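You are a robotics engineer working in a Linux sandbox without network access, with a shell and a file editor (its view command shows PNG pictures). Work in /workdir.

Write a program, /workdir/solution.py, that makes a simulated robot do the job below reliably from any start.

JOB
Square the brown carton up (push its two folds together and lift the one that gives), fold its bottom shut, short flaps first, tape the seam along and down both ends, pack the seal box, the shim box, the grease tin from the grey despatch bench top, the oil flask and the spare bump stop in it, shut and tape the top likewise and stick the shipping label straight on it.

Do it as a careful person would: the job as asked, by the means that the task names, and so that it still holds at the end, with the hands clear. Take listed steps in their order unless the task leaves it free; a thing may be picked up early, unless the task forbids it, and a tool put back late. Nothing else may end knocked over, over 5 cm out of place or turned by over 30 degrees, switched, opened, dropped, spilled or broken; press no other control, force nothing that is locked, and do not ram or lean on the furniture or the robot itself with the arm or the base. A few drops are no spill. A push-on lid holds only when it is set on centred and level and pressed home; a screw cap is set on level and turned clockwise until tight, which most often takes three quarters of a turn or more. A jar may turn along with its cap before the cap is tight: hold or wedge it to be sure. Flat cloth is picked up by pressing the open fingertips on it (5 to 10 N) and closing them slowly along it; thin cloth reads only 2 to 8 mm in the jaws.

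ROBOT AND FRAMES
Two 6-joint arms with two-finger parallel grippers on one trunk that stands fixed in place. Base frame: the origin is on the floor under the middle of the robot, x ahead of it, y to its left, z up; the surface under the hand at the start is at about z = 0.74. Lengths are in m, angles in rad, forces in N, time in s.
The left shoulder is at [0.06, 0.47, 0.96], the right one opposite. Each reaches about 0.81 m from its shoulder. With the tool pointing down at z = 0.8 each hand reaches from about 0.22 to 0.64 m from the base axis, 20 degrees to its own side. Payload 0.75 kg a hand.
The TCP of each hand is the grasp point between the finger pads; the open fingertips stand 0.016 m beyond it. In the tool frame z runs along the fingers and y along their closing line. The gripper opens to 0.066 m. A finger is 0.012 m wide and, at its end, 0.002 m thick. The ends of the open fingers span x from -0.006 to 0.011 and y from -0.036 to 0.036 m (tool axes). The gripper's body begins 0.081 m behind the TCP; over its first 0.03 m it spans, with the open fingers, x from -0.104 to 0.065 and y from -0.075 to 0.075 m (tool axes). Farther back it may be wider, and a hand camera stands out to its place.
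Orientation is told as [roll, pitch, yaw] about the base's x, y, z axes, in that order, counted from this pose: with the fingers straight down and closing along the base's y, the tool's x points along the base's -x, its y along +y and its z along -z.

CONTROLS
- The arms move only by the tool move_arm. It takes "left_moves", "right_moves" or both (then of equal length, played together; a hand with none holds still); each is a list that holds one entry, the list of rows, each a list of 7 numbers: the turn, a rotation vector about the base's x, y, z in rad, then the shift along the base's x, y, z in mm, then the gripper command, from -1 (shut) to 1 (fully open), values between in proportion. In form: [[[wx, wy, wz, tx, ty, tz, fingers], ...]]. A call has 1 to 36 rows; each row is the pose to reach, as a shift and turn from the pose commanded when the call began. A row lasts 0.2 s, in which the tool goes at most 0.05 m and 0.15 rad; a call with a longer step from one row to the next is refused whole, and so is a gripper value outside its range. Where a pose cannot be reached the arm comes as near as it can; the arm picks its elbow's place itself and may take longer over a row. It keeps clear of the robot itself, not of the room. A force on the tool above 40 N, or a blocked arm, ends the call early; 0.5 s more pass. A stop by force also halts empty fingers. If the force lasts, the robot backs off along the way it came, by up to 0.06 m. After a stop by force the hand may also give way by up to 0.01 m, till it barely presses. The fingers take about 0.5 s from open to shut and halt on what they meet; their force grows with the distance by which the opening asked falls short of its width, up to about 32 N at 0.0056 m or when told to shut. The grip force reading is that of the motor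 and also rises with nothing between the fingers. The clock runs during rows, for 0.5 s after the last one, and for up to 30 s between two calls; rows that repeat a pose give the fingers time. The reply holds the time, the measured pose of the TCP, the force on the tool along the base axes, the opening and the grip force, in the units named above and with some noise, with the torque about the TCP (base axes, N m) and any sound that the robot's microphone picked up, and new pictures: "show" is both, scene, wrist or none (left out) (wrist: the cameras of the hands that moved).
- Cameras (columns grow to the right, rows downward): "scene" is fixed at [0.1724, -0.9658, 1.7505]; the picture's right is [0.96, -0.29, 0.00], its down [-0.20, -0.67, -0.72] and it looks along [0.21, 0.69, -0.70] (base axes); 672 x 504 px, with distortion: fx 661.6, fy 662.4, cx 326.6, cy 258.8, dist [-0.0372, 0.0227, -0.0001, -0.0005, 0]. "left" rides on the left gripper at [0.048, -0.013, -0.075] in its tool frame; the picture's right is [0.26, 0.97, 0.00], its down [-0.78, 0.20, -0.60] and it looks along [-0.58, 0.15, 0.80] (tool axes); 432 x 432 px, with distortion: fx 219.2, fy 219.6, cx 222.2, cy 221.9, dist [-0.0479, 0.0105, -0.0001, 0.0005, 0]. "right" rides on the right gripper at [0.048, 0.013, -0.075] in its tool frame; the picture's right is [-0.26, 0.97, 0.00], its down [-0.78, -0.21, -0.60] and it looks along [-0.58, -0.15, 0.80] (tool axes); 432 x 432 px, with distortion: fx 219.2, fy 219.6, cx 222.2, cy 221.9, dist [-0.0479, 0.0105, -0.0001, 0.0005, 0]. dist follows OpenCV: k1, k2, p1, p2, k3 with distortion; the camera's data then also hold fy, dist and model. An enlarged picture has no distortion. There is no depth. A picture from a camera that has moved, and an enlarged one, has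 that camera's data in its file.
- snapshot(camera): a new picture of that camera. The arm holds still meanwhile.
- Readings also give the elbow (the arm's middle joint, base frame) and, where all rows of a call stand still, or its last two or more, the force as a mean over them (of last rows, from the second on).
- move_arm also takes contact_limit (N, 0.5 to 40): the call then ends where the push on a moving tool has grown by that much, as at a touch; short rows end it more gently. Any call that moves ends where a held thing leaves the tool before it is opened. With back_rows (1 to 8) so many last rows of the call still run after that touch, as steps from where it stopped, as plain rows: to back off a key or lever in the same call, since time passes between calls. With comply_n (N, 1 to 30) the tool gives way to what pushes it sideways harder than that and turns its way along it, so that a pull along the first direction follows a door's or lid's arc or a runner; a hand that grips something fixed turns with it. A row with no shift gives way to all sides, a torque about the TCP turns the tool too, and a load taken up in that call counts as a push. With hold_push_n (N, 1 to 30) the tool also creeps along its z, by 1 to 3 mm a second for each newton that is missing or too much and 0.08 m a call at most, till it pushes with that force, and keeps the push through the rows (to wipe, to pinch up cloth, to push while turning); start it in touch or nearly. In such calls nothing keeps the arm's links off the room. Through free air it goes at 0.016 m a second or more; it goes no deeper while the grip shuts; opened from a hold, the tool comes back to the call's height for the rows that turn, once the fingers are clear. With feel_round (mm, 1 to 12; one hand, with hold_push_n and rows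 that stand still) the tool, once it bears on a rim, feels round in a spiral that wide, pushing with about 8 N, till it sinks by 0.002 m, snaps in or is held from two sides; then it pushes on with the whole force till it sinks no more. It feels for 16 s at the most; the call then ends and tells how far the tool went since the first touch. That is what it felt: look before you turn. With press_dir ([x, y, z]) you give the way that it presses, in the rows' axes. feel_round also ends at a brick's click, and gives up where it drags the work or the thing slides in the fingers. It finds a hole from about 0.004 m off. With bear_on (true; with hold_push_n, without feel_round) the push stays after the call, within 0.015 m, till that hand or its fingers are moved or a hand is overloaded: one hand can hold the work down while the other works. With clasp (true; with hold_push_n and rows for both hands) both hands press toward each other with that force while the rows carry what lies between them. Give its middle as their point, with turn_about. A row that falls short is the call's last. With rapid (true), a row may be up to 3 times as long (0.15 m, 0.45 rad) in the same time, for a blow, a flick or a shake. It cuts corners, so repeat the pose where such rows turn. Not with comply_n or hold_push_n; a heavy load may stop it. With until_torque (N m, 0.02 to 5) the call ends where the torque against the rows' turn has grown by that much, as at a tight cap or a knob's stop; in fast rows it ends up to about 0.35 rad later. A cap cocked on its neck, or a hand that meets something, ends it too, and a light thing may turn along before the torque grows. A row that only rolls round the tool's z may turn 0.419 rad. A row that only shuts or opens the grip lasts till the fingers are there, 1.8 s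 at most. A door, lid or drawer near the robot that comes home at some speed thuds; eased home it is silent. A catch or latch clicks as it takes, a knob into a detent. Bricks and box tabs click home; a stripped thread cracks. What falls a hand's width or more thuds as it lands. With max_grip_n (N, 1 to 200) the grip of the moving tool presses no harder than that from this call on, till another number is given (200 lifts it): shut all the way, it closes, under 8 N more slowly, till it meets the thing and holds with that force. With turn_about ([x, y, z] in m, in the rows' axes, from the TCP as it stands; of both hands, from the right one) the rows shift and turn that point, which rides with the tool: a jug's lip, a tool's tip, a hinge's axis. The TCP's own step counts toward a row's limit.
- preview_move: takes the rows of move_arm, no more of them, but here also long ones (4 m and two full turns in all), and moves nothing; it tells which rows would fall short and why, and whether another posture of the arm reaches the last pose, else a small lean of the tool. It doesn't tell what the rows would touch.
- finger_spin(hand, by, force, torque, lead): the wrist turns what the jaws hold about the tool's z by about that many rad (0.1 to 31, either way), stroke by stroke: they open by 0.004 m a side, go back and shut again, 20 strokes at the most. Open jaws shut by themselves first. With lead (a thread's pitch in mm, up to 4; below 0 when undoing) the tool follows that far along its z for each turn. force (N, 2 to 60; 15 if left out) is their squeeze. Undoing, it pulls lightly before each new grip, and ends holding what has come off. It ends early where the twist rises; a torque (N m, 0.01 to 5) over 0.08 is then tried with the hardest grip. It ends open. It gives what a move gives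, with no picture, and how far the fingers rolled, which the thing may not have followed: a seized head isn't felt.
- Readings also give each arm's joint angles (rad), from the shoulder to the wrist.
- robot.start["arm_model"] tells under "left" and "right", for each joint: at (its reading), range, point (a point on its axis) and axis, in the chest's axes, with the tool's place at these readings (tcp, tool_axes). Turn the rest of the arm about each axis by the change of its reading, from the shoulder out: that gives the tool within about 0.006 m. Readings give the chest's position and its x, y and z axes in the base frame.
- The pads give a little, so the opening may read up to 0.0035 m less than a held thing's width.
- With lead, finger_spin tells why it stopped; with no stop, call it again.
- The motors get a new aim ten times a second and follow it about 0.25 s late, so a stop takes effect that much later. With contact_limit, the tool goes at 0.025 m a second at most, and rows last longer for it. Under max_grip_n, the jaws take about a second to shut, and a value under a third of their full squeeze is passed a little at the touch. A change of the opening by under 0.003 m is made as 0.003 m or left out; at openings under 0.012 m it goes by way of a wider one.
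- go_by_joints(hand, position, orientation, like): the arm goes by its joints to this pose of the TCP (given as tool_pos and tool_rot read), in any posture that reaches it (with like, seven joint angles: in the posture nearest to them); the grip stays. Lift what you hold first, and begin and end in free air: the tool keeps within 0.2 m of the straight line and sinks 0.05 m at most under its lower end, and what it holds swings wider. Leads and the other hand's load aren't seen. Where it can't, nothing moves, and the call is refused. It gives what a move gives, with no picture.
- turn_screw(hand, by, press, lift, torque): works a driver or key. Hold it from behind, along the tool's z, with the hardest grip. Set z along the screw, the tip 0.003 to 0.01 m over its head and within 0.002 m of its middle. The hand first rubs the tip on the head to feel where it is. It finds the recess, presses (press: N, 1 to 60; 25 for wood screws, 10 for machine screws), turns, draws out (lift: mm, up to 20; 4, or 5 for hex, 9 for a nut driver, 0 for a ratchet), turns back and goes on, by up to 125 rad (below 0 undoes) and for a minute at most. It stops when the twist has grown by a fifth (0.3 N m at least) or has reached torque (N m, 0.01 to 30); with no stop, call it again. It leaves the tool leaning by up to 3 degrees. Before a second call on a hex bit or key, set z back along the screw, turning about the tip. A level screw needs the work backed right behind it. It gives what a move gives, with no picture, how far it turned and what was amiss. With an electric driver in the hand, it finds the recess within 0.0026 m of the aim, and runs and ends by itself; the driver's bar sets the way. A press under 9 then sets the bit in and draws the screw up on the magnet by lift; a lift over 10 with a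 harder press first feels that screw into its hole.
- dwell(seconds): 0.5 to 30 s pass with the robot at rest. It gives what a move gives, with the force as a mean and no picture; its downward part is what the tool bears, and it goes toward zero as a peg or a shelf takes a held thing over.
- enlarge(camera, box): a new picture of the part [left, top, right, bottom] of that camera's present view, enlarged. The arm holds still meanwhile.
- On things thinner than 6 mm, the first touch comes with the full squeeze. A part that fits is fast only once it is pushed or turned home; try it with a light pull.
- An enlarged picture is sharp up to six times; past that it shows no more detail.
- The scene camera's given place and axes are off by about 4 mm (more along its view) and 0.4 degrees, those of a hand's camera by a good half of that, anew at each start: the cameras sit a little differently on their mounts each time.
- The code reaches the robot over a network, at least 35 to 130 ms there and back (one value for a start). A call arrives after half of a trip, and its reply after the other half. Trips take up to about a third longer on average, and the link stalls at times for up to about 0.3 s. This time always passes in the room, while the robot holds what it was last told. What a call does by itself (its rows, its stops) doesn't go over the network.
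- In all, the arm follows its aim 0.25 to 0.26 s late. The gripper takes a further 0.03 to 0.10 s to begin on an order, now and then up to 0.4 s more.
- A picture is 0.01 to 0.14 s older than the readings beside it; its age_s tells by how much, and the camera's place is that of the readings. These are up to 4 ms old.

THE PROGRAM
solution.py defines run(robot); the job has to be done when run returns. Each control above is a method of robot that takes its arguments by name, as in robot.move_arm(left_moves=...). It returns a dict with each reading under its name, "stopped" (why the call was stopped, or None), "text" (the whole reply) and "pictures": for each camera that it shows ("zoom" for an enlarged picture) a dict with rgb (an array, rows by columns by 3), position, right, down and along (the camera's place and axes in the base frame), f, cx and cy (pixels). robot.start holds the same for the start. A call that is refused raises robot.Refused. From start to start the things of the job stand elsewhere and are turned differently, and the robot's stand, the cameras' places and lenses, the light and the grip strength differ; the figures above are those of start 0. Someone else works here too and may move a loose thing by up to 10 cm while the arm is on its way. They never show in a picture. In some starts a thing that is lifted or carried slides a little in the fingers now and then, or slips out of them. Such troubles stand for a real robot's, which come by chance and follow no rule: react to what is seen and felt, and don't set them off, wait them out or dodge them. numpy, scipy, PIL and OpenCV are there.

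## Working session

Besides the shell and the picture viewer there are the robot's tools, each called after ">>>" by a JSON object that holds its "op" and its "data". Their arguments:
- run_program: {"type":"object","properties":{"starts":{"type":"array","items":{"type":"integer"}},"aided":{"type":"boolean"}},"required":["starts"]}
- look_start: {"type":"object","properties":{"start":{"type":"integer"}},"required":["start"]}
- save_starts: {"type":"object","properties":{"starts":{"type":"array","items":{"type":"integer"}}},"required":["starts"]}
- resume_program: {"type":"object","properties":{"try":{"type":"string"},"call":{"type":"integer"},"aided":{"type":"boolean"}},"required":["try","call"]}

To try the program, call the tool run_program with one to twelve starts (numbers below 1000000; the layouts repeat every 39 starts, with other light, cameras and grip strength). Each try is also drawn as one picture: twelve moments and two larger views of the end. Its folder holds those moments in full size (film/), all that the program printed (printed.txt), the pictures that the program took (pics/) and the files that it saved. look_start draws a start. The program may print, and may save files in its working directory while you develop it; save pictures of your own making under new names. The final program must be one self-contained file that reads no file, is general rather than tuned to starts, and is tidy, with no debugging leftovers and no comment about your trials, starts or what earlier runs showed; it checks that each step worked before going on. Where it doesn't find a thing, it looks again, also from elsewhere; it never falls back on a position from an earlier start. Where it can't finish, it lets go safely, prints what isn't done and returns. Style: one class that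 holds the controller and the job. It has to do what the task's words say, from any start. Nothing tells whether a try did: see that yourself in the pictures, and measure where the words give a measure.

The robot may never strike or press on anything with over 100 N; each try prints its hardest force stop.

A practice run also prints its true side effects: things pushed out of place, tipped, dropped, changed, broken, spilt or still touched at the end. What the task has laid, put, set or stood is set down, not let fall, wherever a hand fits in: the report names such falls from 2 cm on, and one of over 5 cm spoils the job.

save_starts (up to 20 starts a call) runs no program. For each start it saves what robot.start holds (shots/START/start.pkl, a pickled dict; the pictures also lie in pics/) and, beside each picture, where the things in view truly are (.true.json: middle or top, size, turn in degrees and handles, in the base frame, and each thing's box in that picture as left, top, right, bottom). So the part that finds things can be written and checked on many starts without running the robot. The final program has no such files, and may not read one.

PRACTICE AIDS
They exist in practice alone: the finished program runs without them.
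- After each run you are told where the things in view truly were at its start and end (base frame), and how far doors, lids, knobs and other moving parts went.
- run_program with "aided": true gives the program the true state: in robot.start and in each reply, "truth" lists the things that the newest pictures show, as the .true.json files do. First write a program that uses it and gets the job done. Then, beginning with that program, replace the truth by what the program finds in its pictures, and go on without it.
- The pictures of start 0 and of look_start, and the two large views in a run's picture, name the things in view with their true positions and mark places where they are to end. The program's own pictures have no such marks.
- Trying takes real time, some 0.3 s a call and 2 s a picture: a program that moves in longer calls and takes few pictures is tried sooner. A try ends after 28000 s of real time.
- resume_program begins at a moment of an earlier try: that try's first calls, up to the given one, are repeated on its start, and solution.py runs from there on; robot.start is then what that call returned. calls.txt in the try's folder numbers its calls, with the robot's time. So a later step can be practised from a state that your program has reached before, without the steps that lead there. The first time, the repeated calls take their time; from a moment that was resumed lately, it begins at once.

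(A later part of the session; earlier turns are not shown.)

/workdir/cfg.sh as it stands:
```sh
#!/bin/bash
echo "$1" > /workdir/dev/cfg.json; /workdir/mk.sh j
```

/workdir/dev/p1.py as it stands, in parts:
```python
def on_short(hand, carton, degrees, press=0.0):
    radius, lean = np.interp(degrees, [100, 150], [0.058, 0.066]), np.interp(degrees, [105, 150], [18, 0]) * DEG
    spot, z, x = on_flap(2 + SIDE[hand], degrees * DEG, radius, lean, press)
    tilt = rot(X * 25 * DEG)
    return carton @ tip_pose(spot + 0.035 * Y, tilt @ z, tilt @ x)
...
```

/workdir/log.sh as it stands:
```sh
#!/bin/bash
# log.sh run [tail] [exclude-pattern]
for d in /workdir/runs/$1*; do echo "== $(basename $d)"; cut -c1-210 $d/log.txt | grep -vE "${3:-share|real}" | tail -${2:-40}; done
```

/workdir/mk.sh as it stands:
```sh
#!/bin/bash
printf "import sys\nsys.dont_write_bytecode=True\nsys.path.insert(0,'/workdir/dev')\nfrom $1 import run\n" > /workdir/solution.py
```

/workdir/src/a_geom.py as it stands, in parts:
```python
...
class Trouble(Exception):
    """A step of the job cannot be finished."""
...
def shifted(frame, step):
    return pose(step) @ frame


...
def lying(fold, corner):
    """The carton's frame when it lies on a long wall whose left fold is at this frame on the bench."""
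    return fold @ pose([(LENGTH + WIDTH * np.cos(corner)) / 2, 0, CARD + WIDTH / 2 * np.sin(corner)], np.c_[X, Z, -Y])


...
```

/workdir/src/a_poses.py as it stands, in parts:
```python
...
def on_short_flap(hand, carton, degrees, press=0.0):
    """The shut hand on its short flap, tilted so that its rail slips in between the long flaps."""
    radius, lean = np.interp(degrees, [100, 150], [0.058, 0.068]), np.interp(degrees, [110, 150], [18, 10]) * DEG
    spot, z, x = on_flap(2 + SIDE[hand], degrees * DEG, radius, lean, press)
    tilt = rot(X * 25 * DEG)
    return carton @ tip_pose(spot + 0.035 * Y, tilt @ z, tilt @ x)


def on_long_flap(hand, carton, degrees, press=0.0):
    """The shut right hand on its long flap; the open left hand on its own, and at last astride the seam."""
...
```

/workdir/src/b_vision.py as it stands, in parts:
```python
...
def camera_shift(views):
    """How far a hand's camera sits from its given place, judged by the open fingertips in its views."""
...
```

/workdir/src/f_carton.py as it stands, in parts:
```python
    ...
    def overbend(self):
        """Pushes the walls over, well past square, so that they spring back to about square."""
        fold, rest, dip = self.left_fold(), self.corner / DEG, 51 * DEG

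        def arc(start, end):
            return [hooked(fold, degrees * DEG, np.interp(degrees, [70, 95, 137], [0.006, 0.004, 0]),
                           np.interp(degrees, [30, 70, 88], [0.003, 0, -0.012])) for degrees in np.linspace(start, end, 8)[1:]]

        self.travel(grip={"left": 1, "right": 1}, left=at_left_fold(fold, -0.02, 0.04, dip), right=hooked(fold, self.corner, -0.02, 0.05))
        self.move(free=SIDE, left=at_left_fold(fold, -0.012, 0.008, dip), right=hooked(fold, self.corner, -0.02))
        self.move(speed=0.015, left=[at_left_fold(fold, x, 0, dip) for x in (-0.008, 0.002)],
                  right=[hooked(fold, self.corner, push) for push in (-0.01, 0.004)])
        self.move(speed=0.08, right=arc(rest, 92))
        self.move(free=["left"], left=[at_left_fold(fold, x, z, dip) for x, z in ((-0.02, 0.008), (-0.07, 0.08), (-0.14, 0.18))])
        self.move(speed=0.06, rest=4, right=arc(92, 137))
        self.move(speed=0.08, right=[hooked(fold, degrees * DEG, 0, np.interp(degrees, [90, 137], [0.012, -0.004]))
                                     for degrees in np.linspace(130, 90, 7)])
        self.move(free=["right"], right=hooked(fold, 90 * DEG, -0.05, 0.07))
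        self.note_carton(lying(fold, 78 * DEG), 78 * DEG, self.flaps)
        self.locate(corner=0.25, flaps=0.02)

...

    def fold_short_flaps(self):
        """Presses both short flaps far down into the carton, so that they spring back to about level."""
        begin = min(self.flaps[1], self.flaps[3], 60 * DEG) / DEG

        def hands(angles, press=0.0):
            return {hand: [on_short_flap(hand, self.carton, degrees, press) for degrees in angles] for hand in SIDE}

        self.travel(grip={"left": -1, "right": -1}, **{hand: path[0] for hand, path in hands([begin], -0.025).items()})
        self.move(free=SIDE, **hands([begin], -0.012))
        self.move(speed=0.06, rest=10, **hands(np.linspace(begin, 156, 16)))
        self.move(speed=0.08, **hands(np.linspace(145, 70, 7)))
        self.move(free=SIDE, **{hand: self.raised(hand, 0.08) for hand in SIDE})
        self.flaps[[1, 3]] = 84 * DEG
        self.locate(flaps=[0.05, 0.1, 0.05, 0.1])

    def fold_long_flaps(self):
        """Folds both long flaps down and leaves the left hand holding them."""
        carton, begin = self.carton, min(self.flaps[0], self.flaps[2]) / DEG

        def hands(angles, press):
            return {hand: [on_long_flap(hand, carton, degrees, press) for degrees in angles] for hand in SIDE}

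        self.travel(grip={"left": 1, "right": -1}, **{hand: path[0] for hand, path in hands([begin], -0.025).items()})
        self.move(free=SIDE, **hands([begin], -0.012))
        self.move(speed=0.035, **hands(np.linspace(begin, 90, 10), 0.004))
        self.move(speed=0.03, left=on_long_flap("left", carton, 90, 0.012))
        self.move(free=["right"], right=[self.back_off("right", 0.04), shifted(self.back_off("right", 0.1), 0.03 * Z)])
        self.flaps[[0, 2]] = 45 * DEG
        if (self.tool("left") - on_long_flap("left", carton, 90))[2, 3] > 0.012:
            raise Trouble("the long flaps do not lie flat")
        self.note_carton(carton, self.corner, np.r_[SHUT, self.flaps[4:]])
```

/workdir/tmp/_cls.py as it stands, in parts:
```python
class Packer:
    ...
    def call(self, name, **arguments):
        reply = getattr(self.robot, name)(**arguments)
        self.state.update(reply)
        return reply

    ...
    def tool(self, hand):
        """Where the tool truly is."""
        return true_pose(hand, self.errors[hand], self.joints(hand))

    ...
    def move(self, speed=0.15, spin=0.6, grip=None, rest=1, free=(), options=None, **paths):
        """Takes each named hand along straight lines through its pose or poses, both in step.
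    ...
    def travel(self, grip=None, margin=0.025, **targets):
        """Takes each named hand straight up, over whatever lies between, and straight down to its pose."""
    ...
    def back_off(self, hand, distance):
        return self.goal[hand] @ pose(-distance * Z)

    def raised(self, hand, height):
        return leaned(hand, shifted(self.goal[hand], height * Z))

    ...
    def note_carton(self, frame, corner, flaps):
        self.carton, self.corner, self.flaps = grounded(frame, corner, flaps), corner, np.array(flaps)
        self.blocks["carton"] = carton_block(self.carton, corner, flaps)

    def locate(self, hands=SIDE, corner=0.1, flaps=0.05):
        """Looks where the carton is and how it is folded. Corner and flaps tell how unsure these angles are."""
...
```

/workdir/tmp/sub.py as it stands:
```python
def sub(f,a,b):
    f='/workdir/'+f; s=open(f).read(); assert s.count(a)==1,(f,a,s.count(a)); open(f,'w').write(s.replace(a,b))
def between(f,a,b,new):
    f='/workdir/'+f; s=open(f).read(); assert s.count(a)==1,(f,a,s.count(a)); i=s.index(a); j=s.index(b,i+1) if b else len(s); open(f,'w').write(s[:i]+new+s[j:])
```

```bash
cd /workdir
python3 - <<'E'
import sys; sys.path.insert(0,'tmp')
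from sub import *
sub('src/a_poses.py','[0.058, 0.068]), np.interp(degrees, [110, 150], [18, 10])','[0.058, 0.066]), np.interp(degrees, [105, 150], [18, 0])')
between('src/f_carton.py','    def fold_short_flaps(',None,'''    def fold_short_flaps(self):
        """Holds both short flaps far down in the carton for a while, so that they spring back to about level."""
        begin = min(self.flaps[1], self.flaps[3], 60 * DEG) / DEG

        def hands(angles, press=0.0):
            return {hand: [on_short_flap(hand, self.carton, degrees, press) for degrees in angles] for hand in SIDE}

        self.travel(grip={"left": -1, "right": -1}, **{hand: path[0] for hand, path in hands([begin], -0.025).items()})
        self.move(free=SIDE, **hands([begin], -0.012))
        self.move(speed=0.06, **hands(np.linspace(begin, 162, 16)))
        self.call("dwell", seconds=12)
        self.move(speed=0.08, **hands(np.linspace(150, 70, 7)))
        self.move(free=SIDE, **{hand: self.raised(hand, 0.08) for hand in SIDE})
        self.flaps[[1, 3]] = 87 * DEG
        self.locate(flaps=[0.05, 0.02, 0.05, 0.02])

    def fold_long_flaps(self):
        """Folds both long flaps down and leaves the left hand holding them."""
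        carton, begin = self.carton, min(self.flaps[0], self.flaps[2]) / DEG

        def hands(angles, press):
            return {hand: [on_long_flap(hand, carton, degrees, press) for degrees in angles] for hand in SIDE}

        self.travel(grip={"left": 1, "right": -1}, **{hand: path[0] for hand, path in hands([begin], -0.025).items()})
        self.move(free=SIDE, **hands([begin], -0.012))
        self.move(speed=0.03, **hands(np.linspace(begin, max(begin, 45), 5), 0.004))
        self.move(speed=0.035, **hands(np.linspace(max(begin, 45), 90, 6), 0.004))
        self.move(speed=0.03, left=on_long_flap("left", carton, 90, 0.012))
        self.move(free=["right"], right=[self.back_off("right", 0.04), shifted(self.back_off("right", 0.1), 0.03 * Z)])
        self.flaps[[0, 2]] = 45 * DEG
        if (self.tool("left") - on_long_flap("left", carton, 90))[2, 3] > 0.012:
            raise Trouble("the long flaps do not lie flat")
        self.note_carton(carton, self.corner, np.r_[SHUT, self.flaps[4:]])
''')
sub('src/f_carton.py','''        self.move(speed=0.06, rest=4, right=arc(92, 137))
''','''        self.move(speed=0.06, right=arc(92, 137))
        self.call("dwell", seconds=10)
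''')
sub('src/f_carton.py','lying(fold, 78 * DEG), 78 * DEG','lying(fold, 80 * DEG), 80 * DEG')
E
./cfg.sh '{"resume":["058_start0","stand"],"stop":"return1","fatal":true,"verbose":["long1","gun1","bottom","return1"],"film":["fold_long_flaps","run_tape"]}'
```

```text
(no output)
```

>>> {"op": "resume_program", "data": {"try": "058_start0", "call": 199, "aided": true}}

```text
start 0: the program ran to its end; ended at 541 s after 116 calls; force stops 0; side effects: none; picture: runs/065_start0/film.png
truly, at the start (base frame, m): brown carton middle [0.384, -0.157, 0.742], turned -57.0 degrees; seal box middle [0.587, 0.26, 0.756], turned -176.0 degrees; brown carton inside top [0.346, -0.181, 0.828], turned -57.0 degrees; shim box middle [0.296, 0.164, 0.751], turned -44.0 degrees; grease tin middle [0.374, 0.075, 0.753], turned -70.0 degrees; oil flask middle [0.383, 0.272, 0.755], turned -150.0 degrees; spare bump stop middle [0.506, 0.104, 0.76], turned -136.0 degrees; shipping label middle [0.638, 0.106, 0.815], turned -61.0 degrees; brown carton left wall middle [0.365, -0.128, 0.749], turned to 2.0 degrees (shut 90.0, open 0.0); brown carton left bottom flap middle [0.289, -0.176, 0.749], turned to 0.0 degrees (shut 90.0, open 0.0); brown carton front bottom flap middle [0.305, -0.208, 0.742], turned to 0.0 degrees (shut 90.0, open 0.0); brown carton left top flap middle [0.44, -0.079, 0.749], turned to 0.0 degrees (shut 90.0, open 0.0); brown carton front top flap middle [0.463, -0.107, 0.742], turned to 0.0 degrees (shut 90.0, open 0.0); brown carton back wall middle [0.475, -0.3, 0.752], turned to 178.0 degrees (shut 90.0, open 0.0); brown carton back bottom flap middle [0.396, -0.351, 0.752], turned to 0.0 degrees (shut 90.0, open 0.0);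 brown carton back top flap middle [0.554, -0.25, 0.752], turned to 0.0 degrees (shut 90.0, open 0.0)
truly, at the end (base frame, m): brown carton middle [0.323, -0.144, 0.876], turned -34.0 degrees; seal box middle [0.587, 0.26, 0.756], turned -176.0 degrees; brown carton inside top [0.372, -0.072, 0.921], turned -34.0 degrees; shim box middle [0.469, 0.244, 0.751], turned -28.0 degrees; grease tin middle [0.263, 0.217, 0.753], turned 166.0 degrees; oil flask middle [0.414, 0.345, 0.755], turned 158.0 degrees; spare bump stop middle [0.529, 0.364, 0.76], turned -122.0 degrees; shipping label middle [0.638, 0.106, 0.815], turned -61.0 degrees; brown carton left wall middle [0.271, -0.004, 0.876], turned to 89.5 degrees (shut 90.0, open 0.0); brown carton left bottom flap middle [0.307, -0.028, 0.921], turned to 92.9 degrees (shut 90.0, open 0.0); brown carton back bottom flap middle [0.397, -0.036, 0.927], turned to 90.5 degrees (shut 90.0, open 0.0); brown carton back wall middle [0.421, -0.001, 0.876], turned to 90.5 degrees (shut 90.0, open 0.0); brown carton left top flap middle [0.271, -0.004, 0.787], turned to -0.0 degrees (shut 90.0, open 0.0); brown carton front bottom flap middle [0.347, -0.108, 0.927], turned to 90.4 degrees (shut 90.0, open 0.0); brown carton right bottom flap middle [0.438, -0.116, 0.921], turned to 93.5 degrees (shut 90.0, open 0.0); brown carton front top flap middle [0.324, -0.143, 0.783], turned to 1.4 degrees (shut 90.0, open 0.0)
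truly, parts that move: brown carton left wall turns from 90 (shut) to 0 (open) degrees: 2 at the start, 2 to 89.6 on the way, 89.5 at the end; brown carton left bottom flap turns from 90 (shut) to 0 (open) degrees: 0 at the start, 0 to 151.5 on the way, 92.9 at the end; brown carton front bottom flap turns from 90 (shut) to 0 (open) degrees: 0 at the start, -1.5 to 90.5 on the way, 90.4 at the end; brown carton left top flap turns from 90 (shut) to 0 (open) degrees: 0 at the start, 0 to 0 on the way, -0 at the end; brown carton front top flap turns from 90 (shut) to 0 (open) degrees: 0 at the start, 0 to 1.4 on the way, 1.4 at the end; brown carton back wall turns from 90 (shut) to 0 (open) degrees: 178 at the start, 90.4 to 178 on the way, 90.5 at the end; brown carton back bottom flap turns from 90 (shut) to 0 (open) degrees: 0 at the start, -1.5 to 90.5 on the way, 90.5 at the end; brown carton back top flap turns from 90 (shut) to 0 (open) degrees: 0 at the start, -1.1 to 0.6 on the way, 0.5 at the end
```

```bash
cd /workdir; ./log.sh 065 140 "share|real|tips"
```

```text
== 065_start0
[210 373] locate [ 0.377 -0.053] -85 err [ 7. -5. -0. -0.] moved [0. 1. 0.] th 88/88 [-3 87  0 87] [ -2 104  -2 103   0   0   0   0]
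[211 375] CK short1 211
[224 395] locate [ 0.35  -0.119] -36 err [ 5. -5.  0. -0.] moved [-26. -39.   2.] th 88/88 [-4 87 -2 87] [-1 95 -1 95  1  0  0  0]
[237 417] locate [ 0.381 -0.082] -37 err [ 5. -5. -0. -0.] moved [ 5. -2.  1.] th 88/88 [-4 86 -2 87] [-1 93 -1 93  1  0  1  0]
[238 419] CK place1 238
[241 424]   fold_long_flaps 0.1768 L [ 0.402 -0.011  0.998] e[-1. -2.  2.] F[-5  9 -1] o0.0659 R [ 0.336 -0.183  0.994] e[ 1.  0. -0.] F[-8 -4 -2] o0.0000
[242 424]    film TRUE [ 0.375 -0.077  0.876] -36.1 z [0. 0. 1.] th88 b[-1 93 -1 93] t[1 ? 1 ?]
[243 427]   fold_long_flaps 0.0964 L [ 0.396 -0.034  0.995] e[24. 16.  6.] F[2 5 9] o0.0659 R [ 0.373 -0.14   0.98 ] e[ 2. -5.  1.] F[ -9 -11   1] o0.0000
[244 427]    film TRUE [ 0.381 -0.076  0.876] -34.2 z [-0. -0.  1.] th88 b[45 93 25 93] t[1 ? 0 ?]
[245 430]   fold_long_flaps 0.0417 L [ 0.363 -0.069  0.948] e[ 4. -0.  9.] F[-2  7  6] o0.0659 R [ 0.384 -0.124  0.946] e[ 3. -2.  5.] F[2 0 8] o0.0000
[246 430]    film TRUE [ 0.381 -0.076  0.876] -34.3 z [-0.  0.  1.] th88 b[87 93 84 93] t[1 -0 ? ?]
[247 431]   fold_long_flaps 0.0403 L [ 0.362 -0.07   0.943] e[ 3. -2. 12.] F[ 1 -2 10] o0.0659 R [ 0.384 -0.124  0.944] e[ 3. -2.  3.] F[2 0 6] o0.0000
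[248 431]    film TRUE [ 0.381 -0.076  0.875] -34.2 z [0. 0. 1.] th88 b[89 93 90 93] t[1 ? ? -0]
[249 433]   fold_long_flaps 0.1432 L [ 0.362 -0.07   0.943] e[ 2. -2. 12.] F[ 0  3 10] o0.0659 R [ 0.401 -0.165  1.06 ] e[-1. -1.  0.] F[ 0  0 -6] o0.0000
[250 433]    film TRUE [ 0.381 -0.076  0.875] -34.1 z [0. 0. 1.] th88 b[90 93 90 93] t[1 ? ? ?]
[251 434] CK long1 251
[255 443] find tape gun [ 0.55  -0.538] 9 err [ 3. -6.] 0 
[256 445]   pick 0.5217 L [ 0.361 -0.071  0.943] e[ 2. -2. 12.] F[-1  0 10] o0.0659 R [ 0.481 -0.565  0.797] e[-2.  0. -2.] F[-6  2  5] o0.0659
[257 446]   settle 0.5213 L [ 0.361 -0.071  0.943] e[ 2. -2. 12.] F[-1 -1 11] o0.0659 R [ 0.484 -0.565  0.8  ] e[1. 1. 1.] F[ 4 -2 -3] o0.0659
[258 448]   pick 0.5362 L [ 0.361 -0.071  0.943] e[ 1. -2. 12.] F[ 1 -1 10] o0.0659 R [ 0.511 -0.562  0.765] e[-0. -1.  0.] F[-7  2  3] o0.0659
[259 450]   pick 0.5363 L [ 0.361 -0.071  0.943] e[ 1. -2. 12.] F[ 1  0 10] o0.0659 R [ 0.51  -0.562  0.765] e[-1. -1. -0.] F[-6  1  6] o0.0218
[260 453]   take_gun 0.5046 L [ 0.361 -0.071  0.943] e[ 1. -2. 12.] F[ 0 -1 10] o0.0659 R [ 0.507 -0.561  0.958] e[-4. -0. -7.] F[  2   0 -12] o0.0218
[261 454] CK gun1 261
[261 454] no 0
[261 454] no 1
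[264 462] 2 left gun in hand [ 1.2  6.3  2.8  0.6 12.7 -0.3]
[265 462] 2 scene gun in hand [ 1.1  6.9  2.2  2.7 12.5 -0.5]
[268 465] 3 left gun in hand [ 2.9  6.9 10.2  1.4 12.8 -0.4]
[269 465] 3 scene gun in hand [ 2.9  6.9 10.2  1.4 12.8 -0.4]
[270 467] CK sight1 270
[271 468]   run_tape 0.3128 L [ 0.362 -0.075  0.943] e[ 3. -7. 28.] F[ 2 -3 18] o0.0659 R [ 0.542 -0.194  1.182] e[ 1. -2.  1.] F[-13  -6 -12] o0.0218
[272 468]    film TRUE [ 0.381 -0.076  0.876] -34.2 z [ 0. -0.  1.] th88 b[90 93 90 ?] t[1 -0 ? -0]
[274 472]   run_tape 0.2323 L [ 0.362 -0.075  0.943] e[ 3. -6. 28.] F[ 1 -2 18] o0.0659 R [ 0.533 -0.2    1.059] e[-2. -0.  2.] F[ 1 -1  0] o0.0218
[275 472]    film TRUE [ 0.381 -0.076  0.876] -34.1 z [ 0. -0.  1.] th88 b[90 93 90 ?] t[1 ? ? -0]
[276 475]   run_tape 0.2065 L [ 0.362 -0.075  0.943] e[ 3. -7. 28.] F[ 0 -1 18] o0.0659 R [ 0.513 -0.179  1.056] e[ 14. -16.  -1.] F[16  2 -2] o0.0218
[277 475]    film TRUE [ 0.381 -0.076  0.876] -34.1 z [ 0. -0.  1.] th88 b[90 93 90 ?] t[1 ? ? -0]
[278 480] text ['heard: rip, rip']
[278 480]   run_tape 0.1955 L [ 0.362 -0.075  0.943] e[ 3. -7. 28.] F[ 0 -1 18] o0.0659 R [ 0.435 -0.13   1.119] e[ 23. -21.  12.] F[14  3  4] o0.0238
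[279 480]    film TRUE [ 0.372 -0.07   0.875] -34.3 z [-0. -0.  1.] th90 b[90 93 90 92] t[? ? ? ?]
[280 482] text ['heard: rip']
[280 482]   run_tape 0.1665 L [ 0.344 -0.055  0.982] e[ 1.  1. -1.] F[  6 -12  -2] o0.0659 R [ 0.414 -0.112  1.126] e[ 1. -3. 20.] F[3 3 6] o0.0218
[281 482]    film TRUE [ 0.372 -0.07   0.875] -34.3 z [-0. -0.  1.] th90 b[90 94 90 93] t[? ? ? ?]
[282 486]   run_tape 0.1842 L [ 0.402 -0.003  0.969] e[ 0.  0. -2.] F[-1  1  2] o0.0659 R [ 0.414 -0.112  1.126] e[ 1. -3. 20.] F[3 3 5] o0.0218
[283 486]    film TRUE [ 0.372 -0.07   0.875] -34.3 z [-0. -0.  1.] th90 b[90 94 90 93] t[? ? ? ?]
[284 489]   run_tape 0.2087 L [ 0.401 -0.005  0.939] e[-1. -1. 18.] F[ 4 -1 19] o0.0659 R [ 0.414 -0.112  1.126] e[ 1. -3. 19.] F[2 1 5] o0.0218
[285 489]    film TRUE [ 0.37  -0.073  0.875] -34.3 z [ 0. -0.  1.] th90 b[90 94 90 93] t[? ? ? ?]
[286 496] text ['heard: rip, rip, rip, rip, rip']
[286 496]   run_tape 0.2412 L [ 0.4   -0.006  0.939] e[-1. -3. 18.] F[ 2  0 19] o0.0659 R [0.194 0.051 1.072] e[ 4. -0. 11.] F[  2 -12   0] o0.0218
[287 496]    film TRUE [ 0.369 -0.074  0.875] -34.2 z [ 0. -0.  1.] th90 b[90 94 90 93] t[? ? ? ?]
[288 497]   run_tape 0.2412 L [ 0.4   -0.006  0.939] e[-1. -3. 18.] F[ 1  0 18] o0.0659 R [0.194 0.051 1.072] e[ 4. -0. 11.] F[  3 -11   2] o0.0218
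[289 497]    film TRUE [ 0.369 -0.074  0.875] -34.2 z [ 0. -0.  1.] th90 b[90 94 90 93] t[? ? ? ?]
[290 499] text ['heard: rip']
[290 499]   run_tape 0.2583 L [ 0.4   -0.006  0.939] e[-1. -3. 18.] F[ 1  0 18] o0.0659 R [0.177 0.064 1.073] e[3. 0. 9.] F[  3 -13  -1] o0.0218
[291 499]    film TRUE [ 0.369 -0.074  0.875] -34.2 z [ 0. -0.  1.] th90 b[90 94 90 93] t[? ? ? ?]
[292 500]   run_tape 0.2629 L [ 0.4   -0.006  0.939] e[-1. -3. 18.] F[ 1  1 18] o0.0659 R [0.172 0.067 1.072] e[3. 1. 9.] F[  4 -13   0] o0.0218
[293 500]    film TRUE [ 0.369 -0.074  0.875] -34.2 z [ 0. -0.  1.] th90 b[90 94 90 93] t[? ? ? ?]
[294 501]   run_tape 0.2679 L [ 0.4   -0.006  0.939] e[-1. -3. 18.] F[ 1  2 18] o0.0659 R [0.162 0.071 1.064] e[-3.  2.  1.] F[  3 -12  -5] o0.0218
[295 501]    film TRUE [ 0.369 -0.074  0.875] -34.2 z [ 0. -0.  1.] th90 b[90 94 90 93] t[? ? ? ?]
[296 504] text ['heard: rip']
[296 504]   run_tape 0.2511 L [ 0.401 -0.007  0.939] e[-1. -3. 18.] F[ 1  0 16] o0.0659 R [0.175 0.073 1.048] e[-28.   9.  -1.] F[-9 19 -5] o0.0234
[297 504]    film TRUE [ 0.37  -0.075  0.875] -34.0 z [ 0. -0.  1.] th90 b[90 94 90 93] t[? ? ? ?]
[298 506] text ['heard: rip']
[298 506]   run_tape 0.2368 L [ 0.401 -0.007  0.939] e[-1. -3. 18.] F[ 0  0 16] o0.0659 R [0.176 0.072 1.014] e[-27.   8.   2.] F[-6  5  1] o0.0238
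[299 506]    film TRUE [ 0.37  -0.075  0.875] -34.0 z [0. 0. 1.] th90 b[90 94 90 93] t[? ? ? ?]
[300 508] text ['heard: snap']
[300 508]   run_tape 0.2145 L [ 0.401 -0.007  0.939] e[-1. -3. 18.] F[ 1  0 17] o0.0659 R [0.214 0.042 1.054] e[-16.   7.   6.] F[-4 15 -2] o0.0238
[301 508]    film TRUE [ 0.37  -0.075  0.875] -33.9 z [ 0. -0.  1.] th90 b[90 94 90 93] t[? ? ? ?]
[302 512]   run_tape 0.3131 L [ 0.401 -0.007  0.939] e[-1. -3. 18.] F[ 0  0 16] o0.0659 R [0.187 0.059 1.169] e[-1.  1.  0.] F[  2 -15 -12] o0.0218
[303 512]    film TRUE [ 0.37  -0.075  0.875] -33.9 z [ 0. -0.  1.] th90 b[90 94 90 93] t[? ? ? ?]
[304 514]   run_tape 0.2675 L [0.424 0.035 1.022] e[-5.  1. -0.] F[ 6 -5 -2] o0.0659 R [0.187 0.059 1.17 ] e[-1.  2.  0.] F[  2 -13 -10] o0.0218
[305 514]    film TRUE [ 0.372 -0.072  0.875] -34.0 z [0. 0. 1.] th90 b[90 94 90 93] t[? ? ? ?]
[306 516] CK bottom 306
[310 528]   return_gun 0.6355 L [0.422 0.037 1.04 ] e[-6.  4. 17.] F[-5  2 -1] o0.0659 R [ 0.51  -0.562  0.823] e[-1. -1. -1.] F[ 0  0 -2] o0.0218
[311 531]   return_gun 0.6576 L [0.423 0.037 1.04 ] e[-6.  4. 17.] F[-4  2  0] o0.0659 R [ 0.513 -0.563  0.768] e[ 2. -1.  3.] F[-6  2  5] o0.0218
[312 533]   release 0.6580 L [0.423 0.037 1.04 ] e[-6.  4. 17.] F[-4  3  1] o0.0659 R [ 0.513 -0.563  0.768] e[ 2. -2.  3.] F[ 1  0 -1] o0.0456
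[313 534]   return_gun 0.6121 L [0.423 0.037 1.04 ] e[-6.  4. 17.] F[-4  2  1] o0.0659 R [ 0.497 -0.565  0.909] e[ 3. -1.  5.] F[ 0  0 -6] o0.0456
[314 536] CK return1 314
[315 541] END
```

```bash
cd /workdir; ls; wc -l src/*.py dev/*.py
```

```text
cfg.sh
dev
log.sh
mk.sh
pics
res.sh
runs
shots
solution.py
src
start0
tmp
tools_montage.py
   335 src/a_geom.py
   127 src/a_poses.py
   213 src/b_vision.py
   180 src/c_motion.py
   192 src/d_look.py
   242 src/e_bench.py
   204 src/f_carton.py
    68 src/g_tape.py
    99 src/h_job.py
   103 dev/base.py
    16 dev/body.py
    60 dev/cart.py
    35 dev/dry.py
     9 dev/dryq.py
    32 dev/e1.py
    14 dev/e10.py
    24 dev/e11.py
    23 dev/e12.py
     8 dev/e2.py
    24 dev/e3.py
    12 dev/e4.py
    11 dev/e5.py
    20 dev/e6.py
    25 dev/e7.py
    25 dev/e8.py
    32 dev/e9.py
    46 dev/f1.py
     8 dev/f10.py
     5 dev/f11.py
     7 dev/f12.py
    10 dev/f13.py
    12 dev/f14.py
    14 dev/f15.py
    23 dev/f2.py
    50 dev/f3.py
    16 dev/f4.py
    10 dev/f5.py
     5 dev/f6.py
    12 dev/f7.py
     7 dev/f8.py
     4 dev/f9.py
   138 dev/g.py
    11 dev/h1.py
    18 dev/h2.py
    90 dev/j.py
    71 dev/lab.py
     7 dev/m.py
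    92 dev/mot.py
    13 dev/off.py
    19 dev/p1.py
    14 dev/plot.py
  2835 total
```

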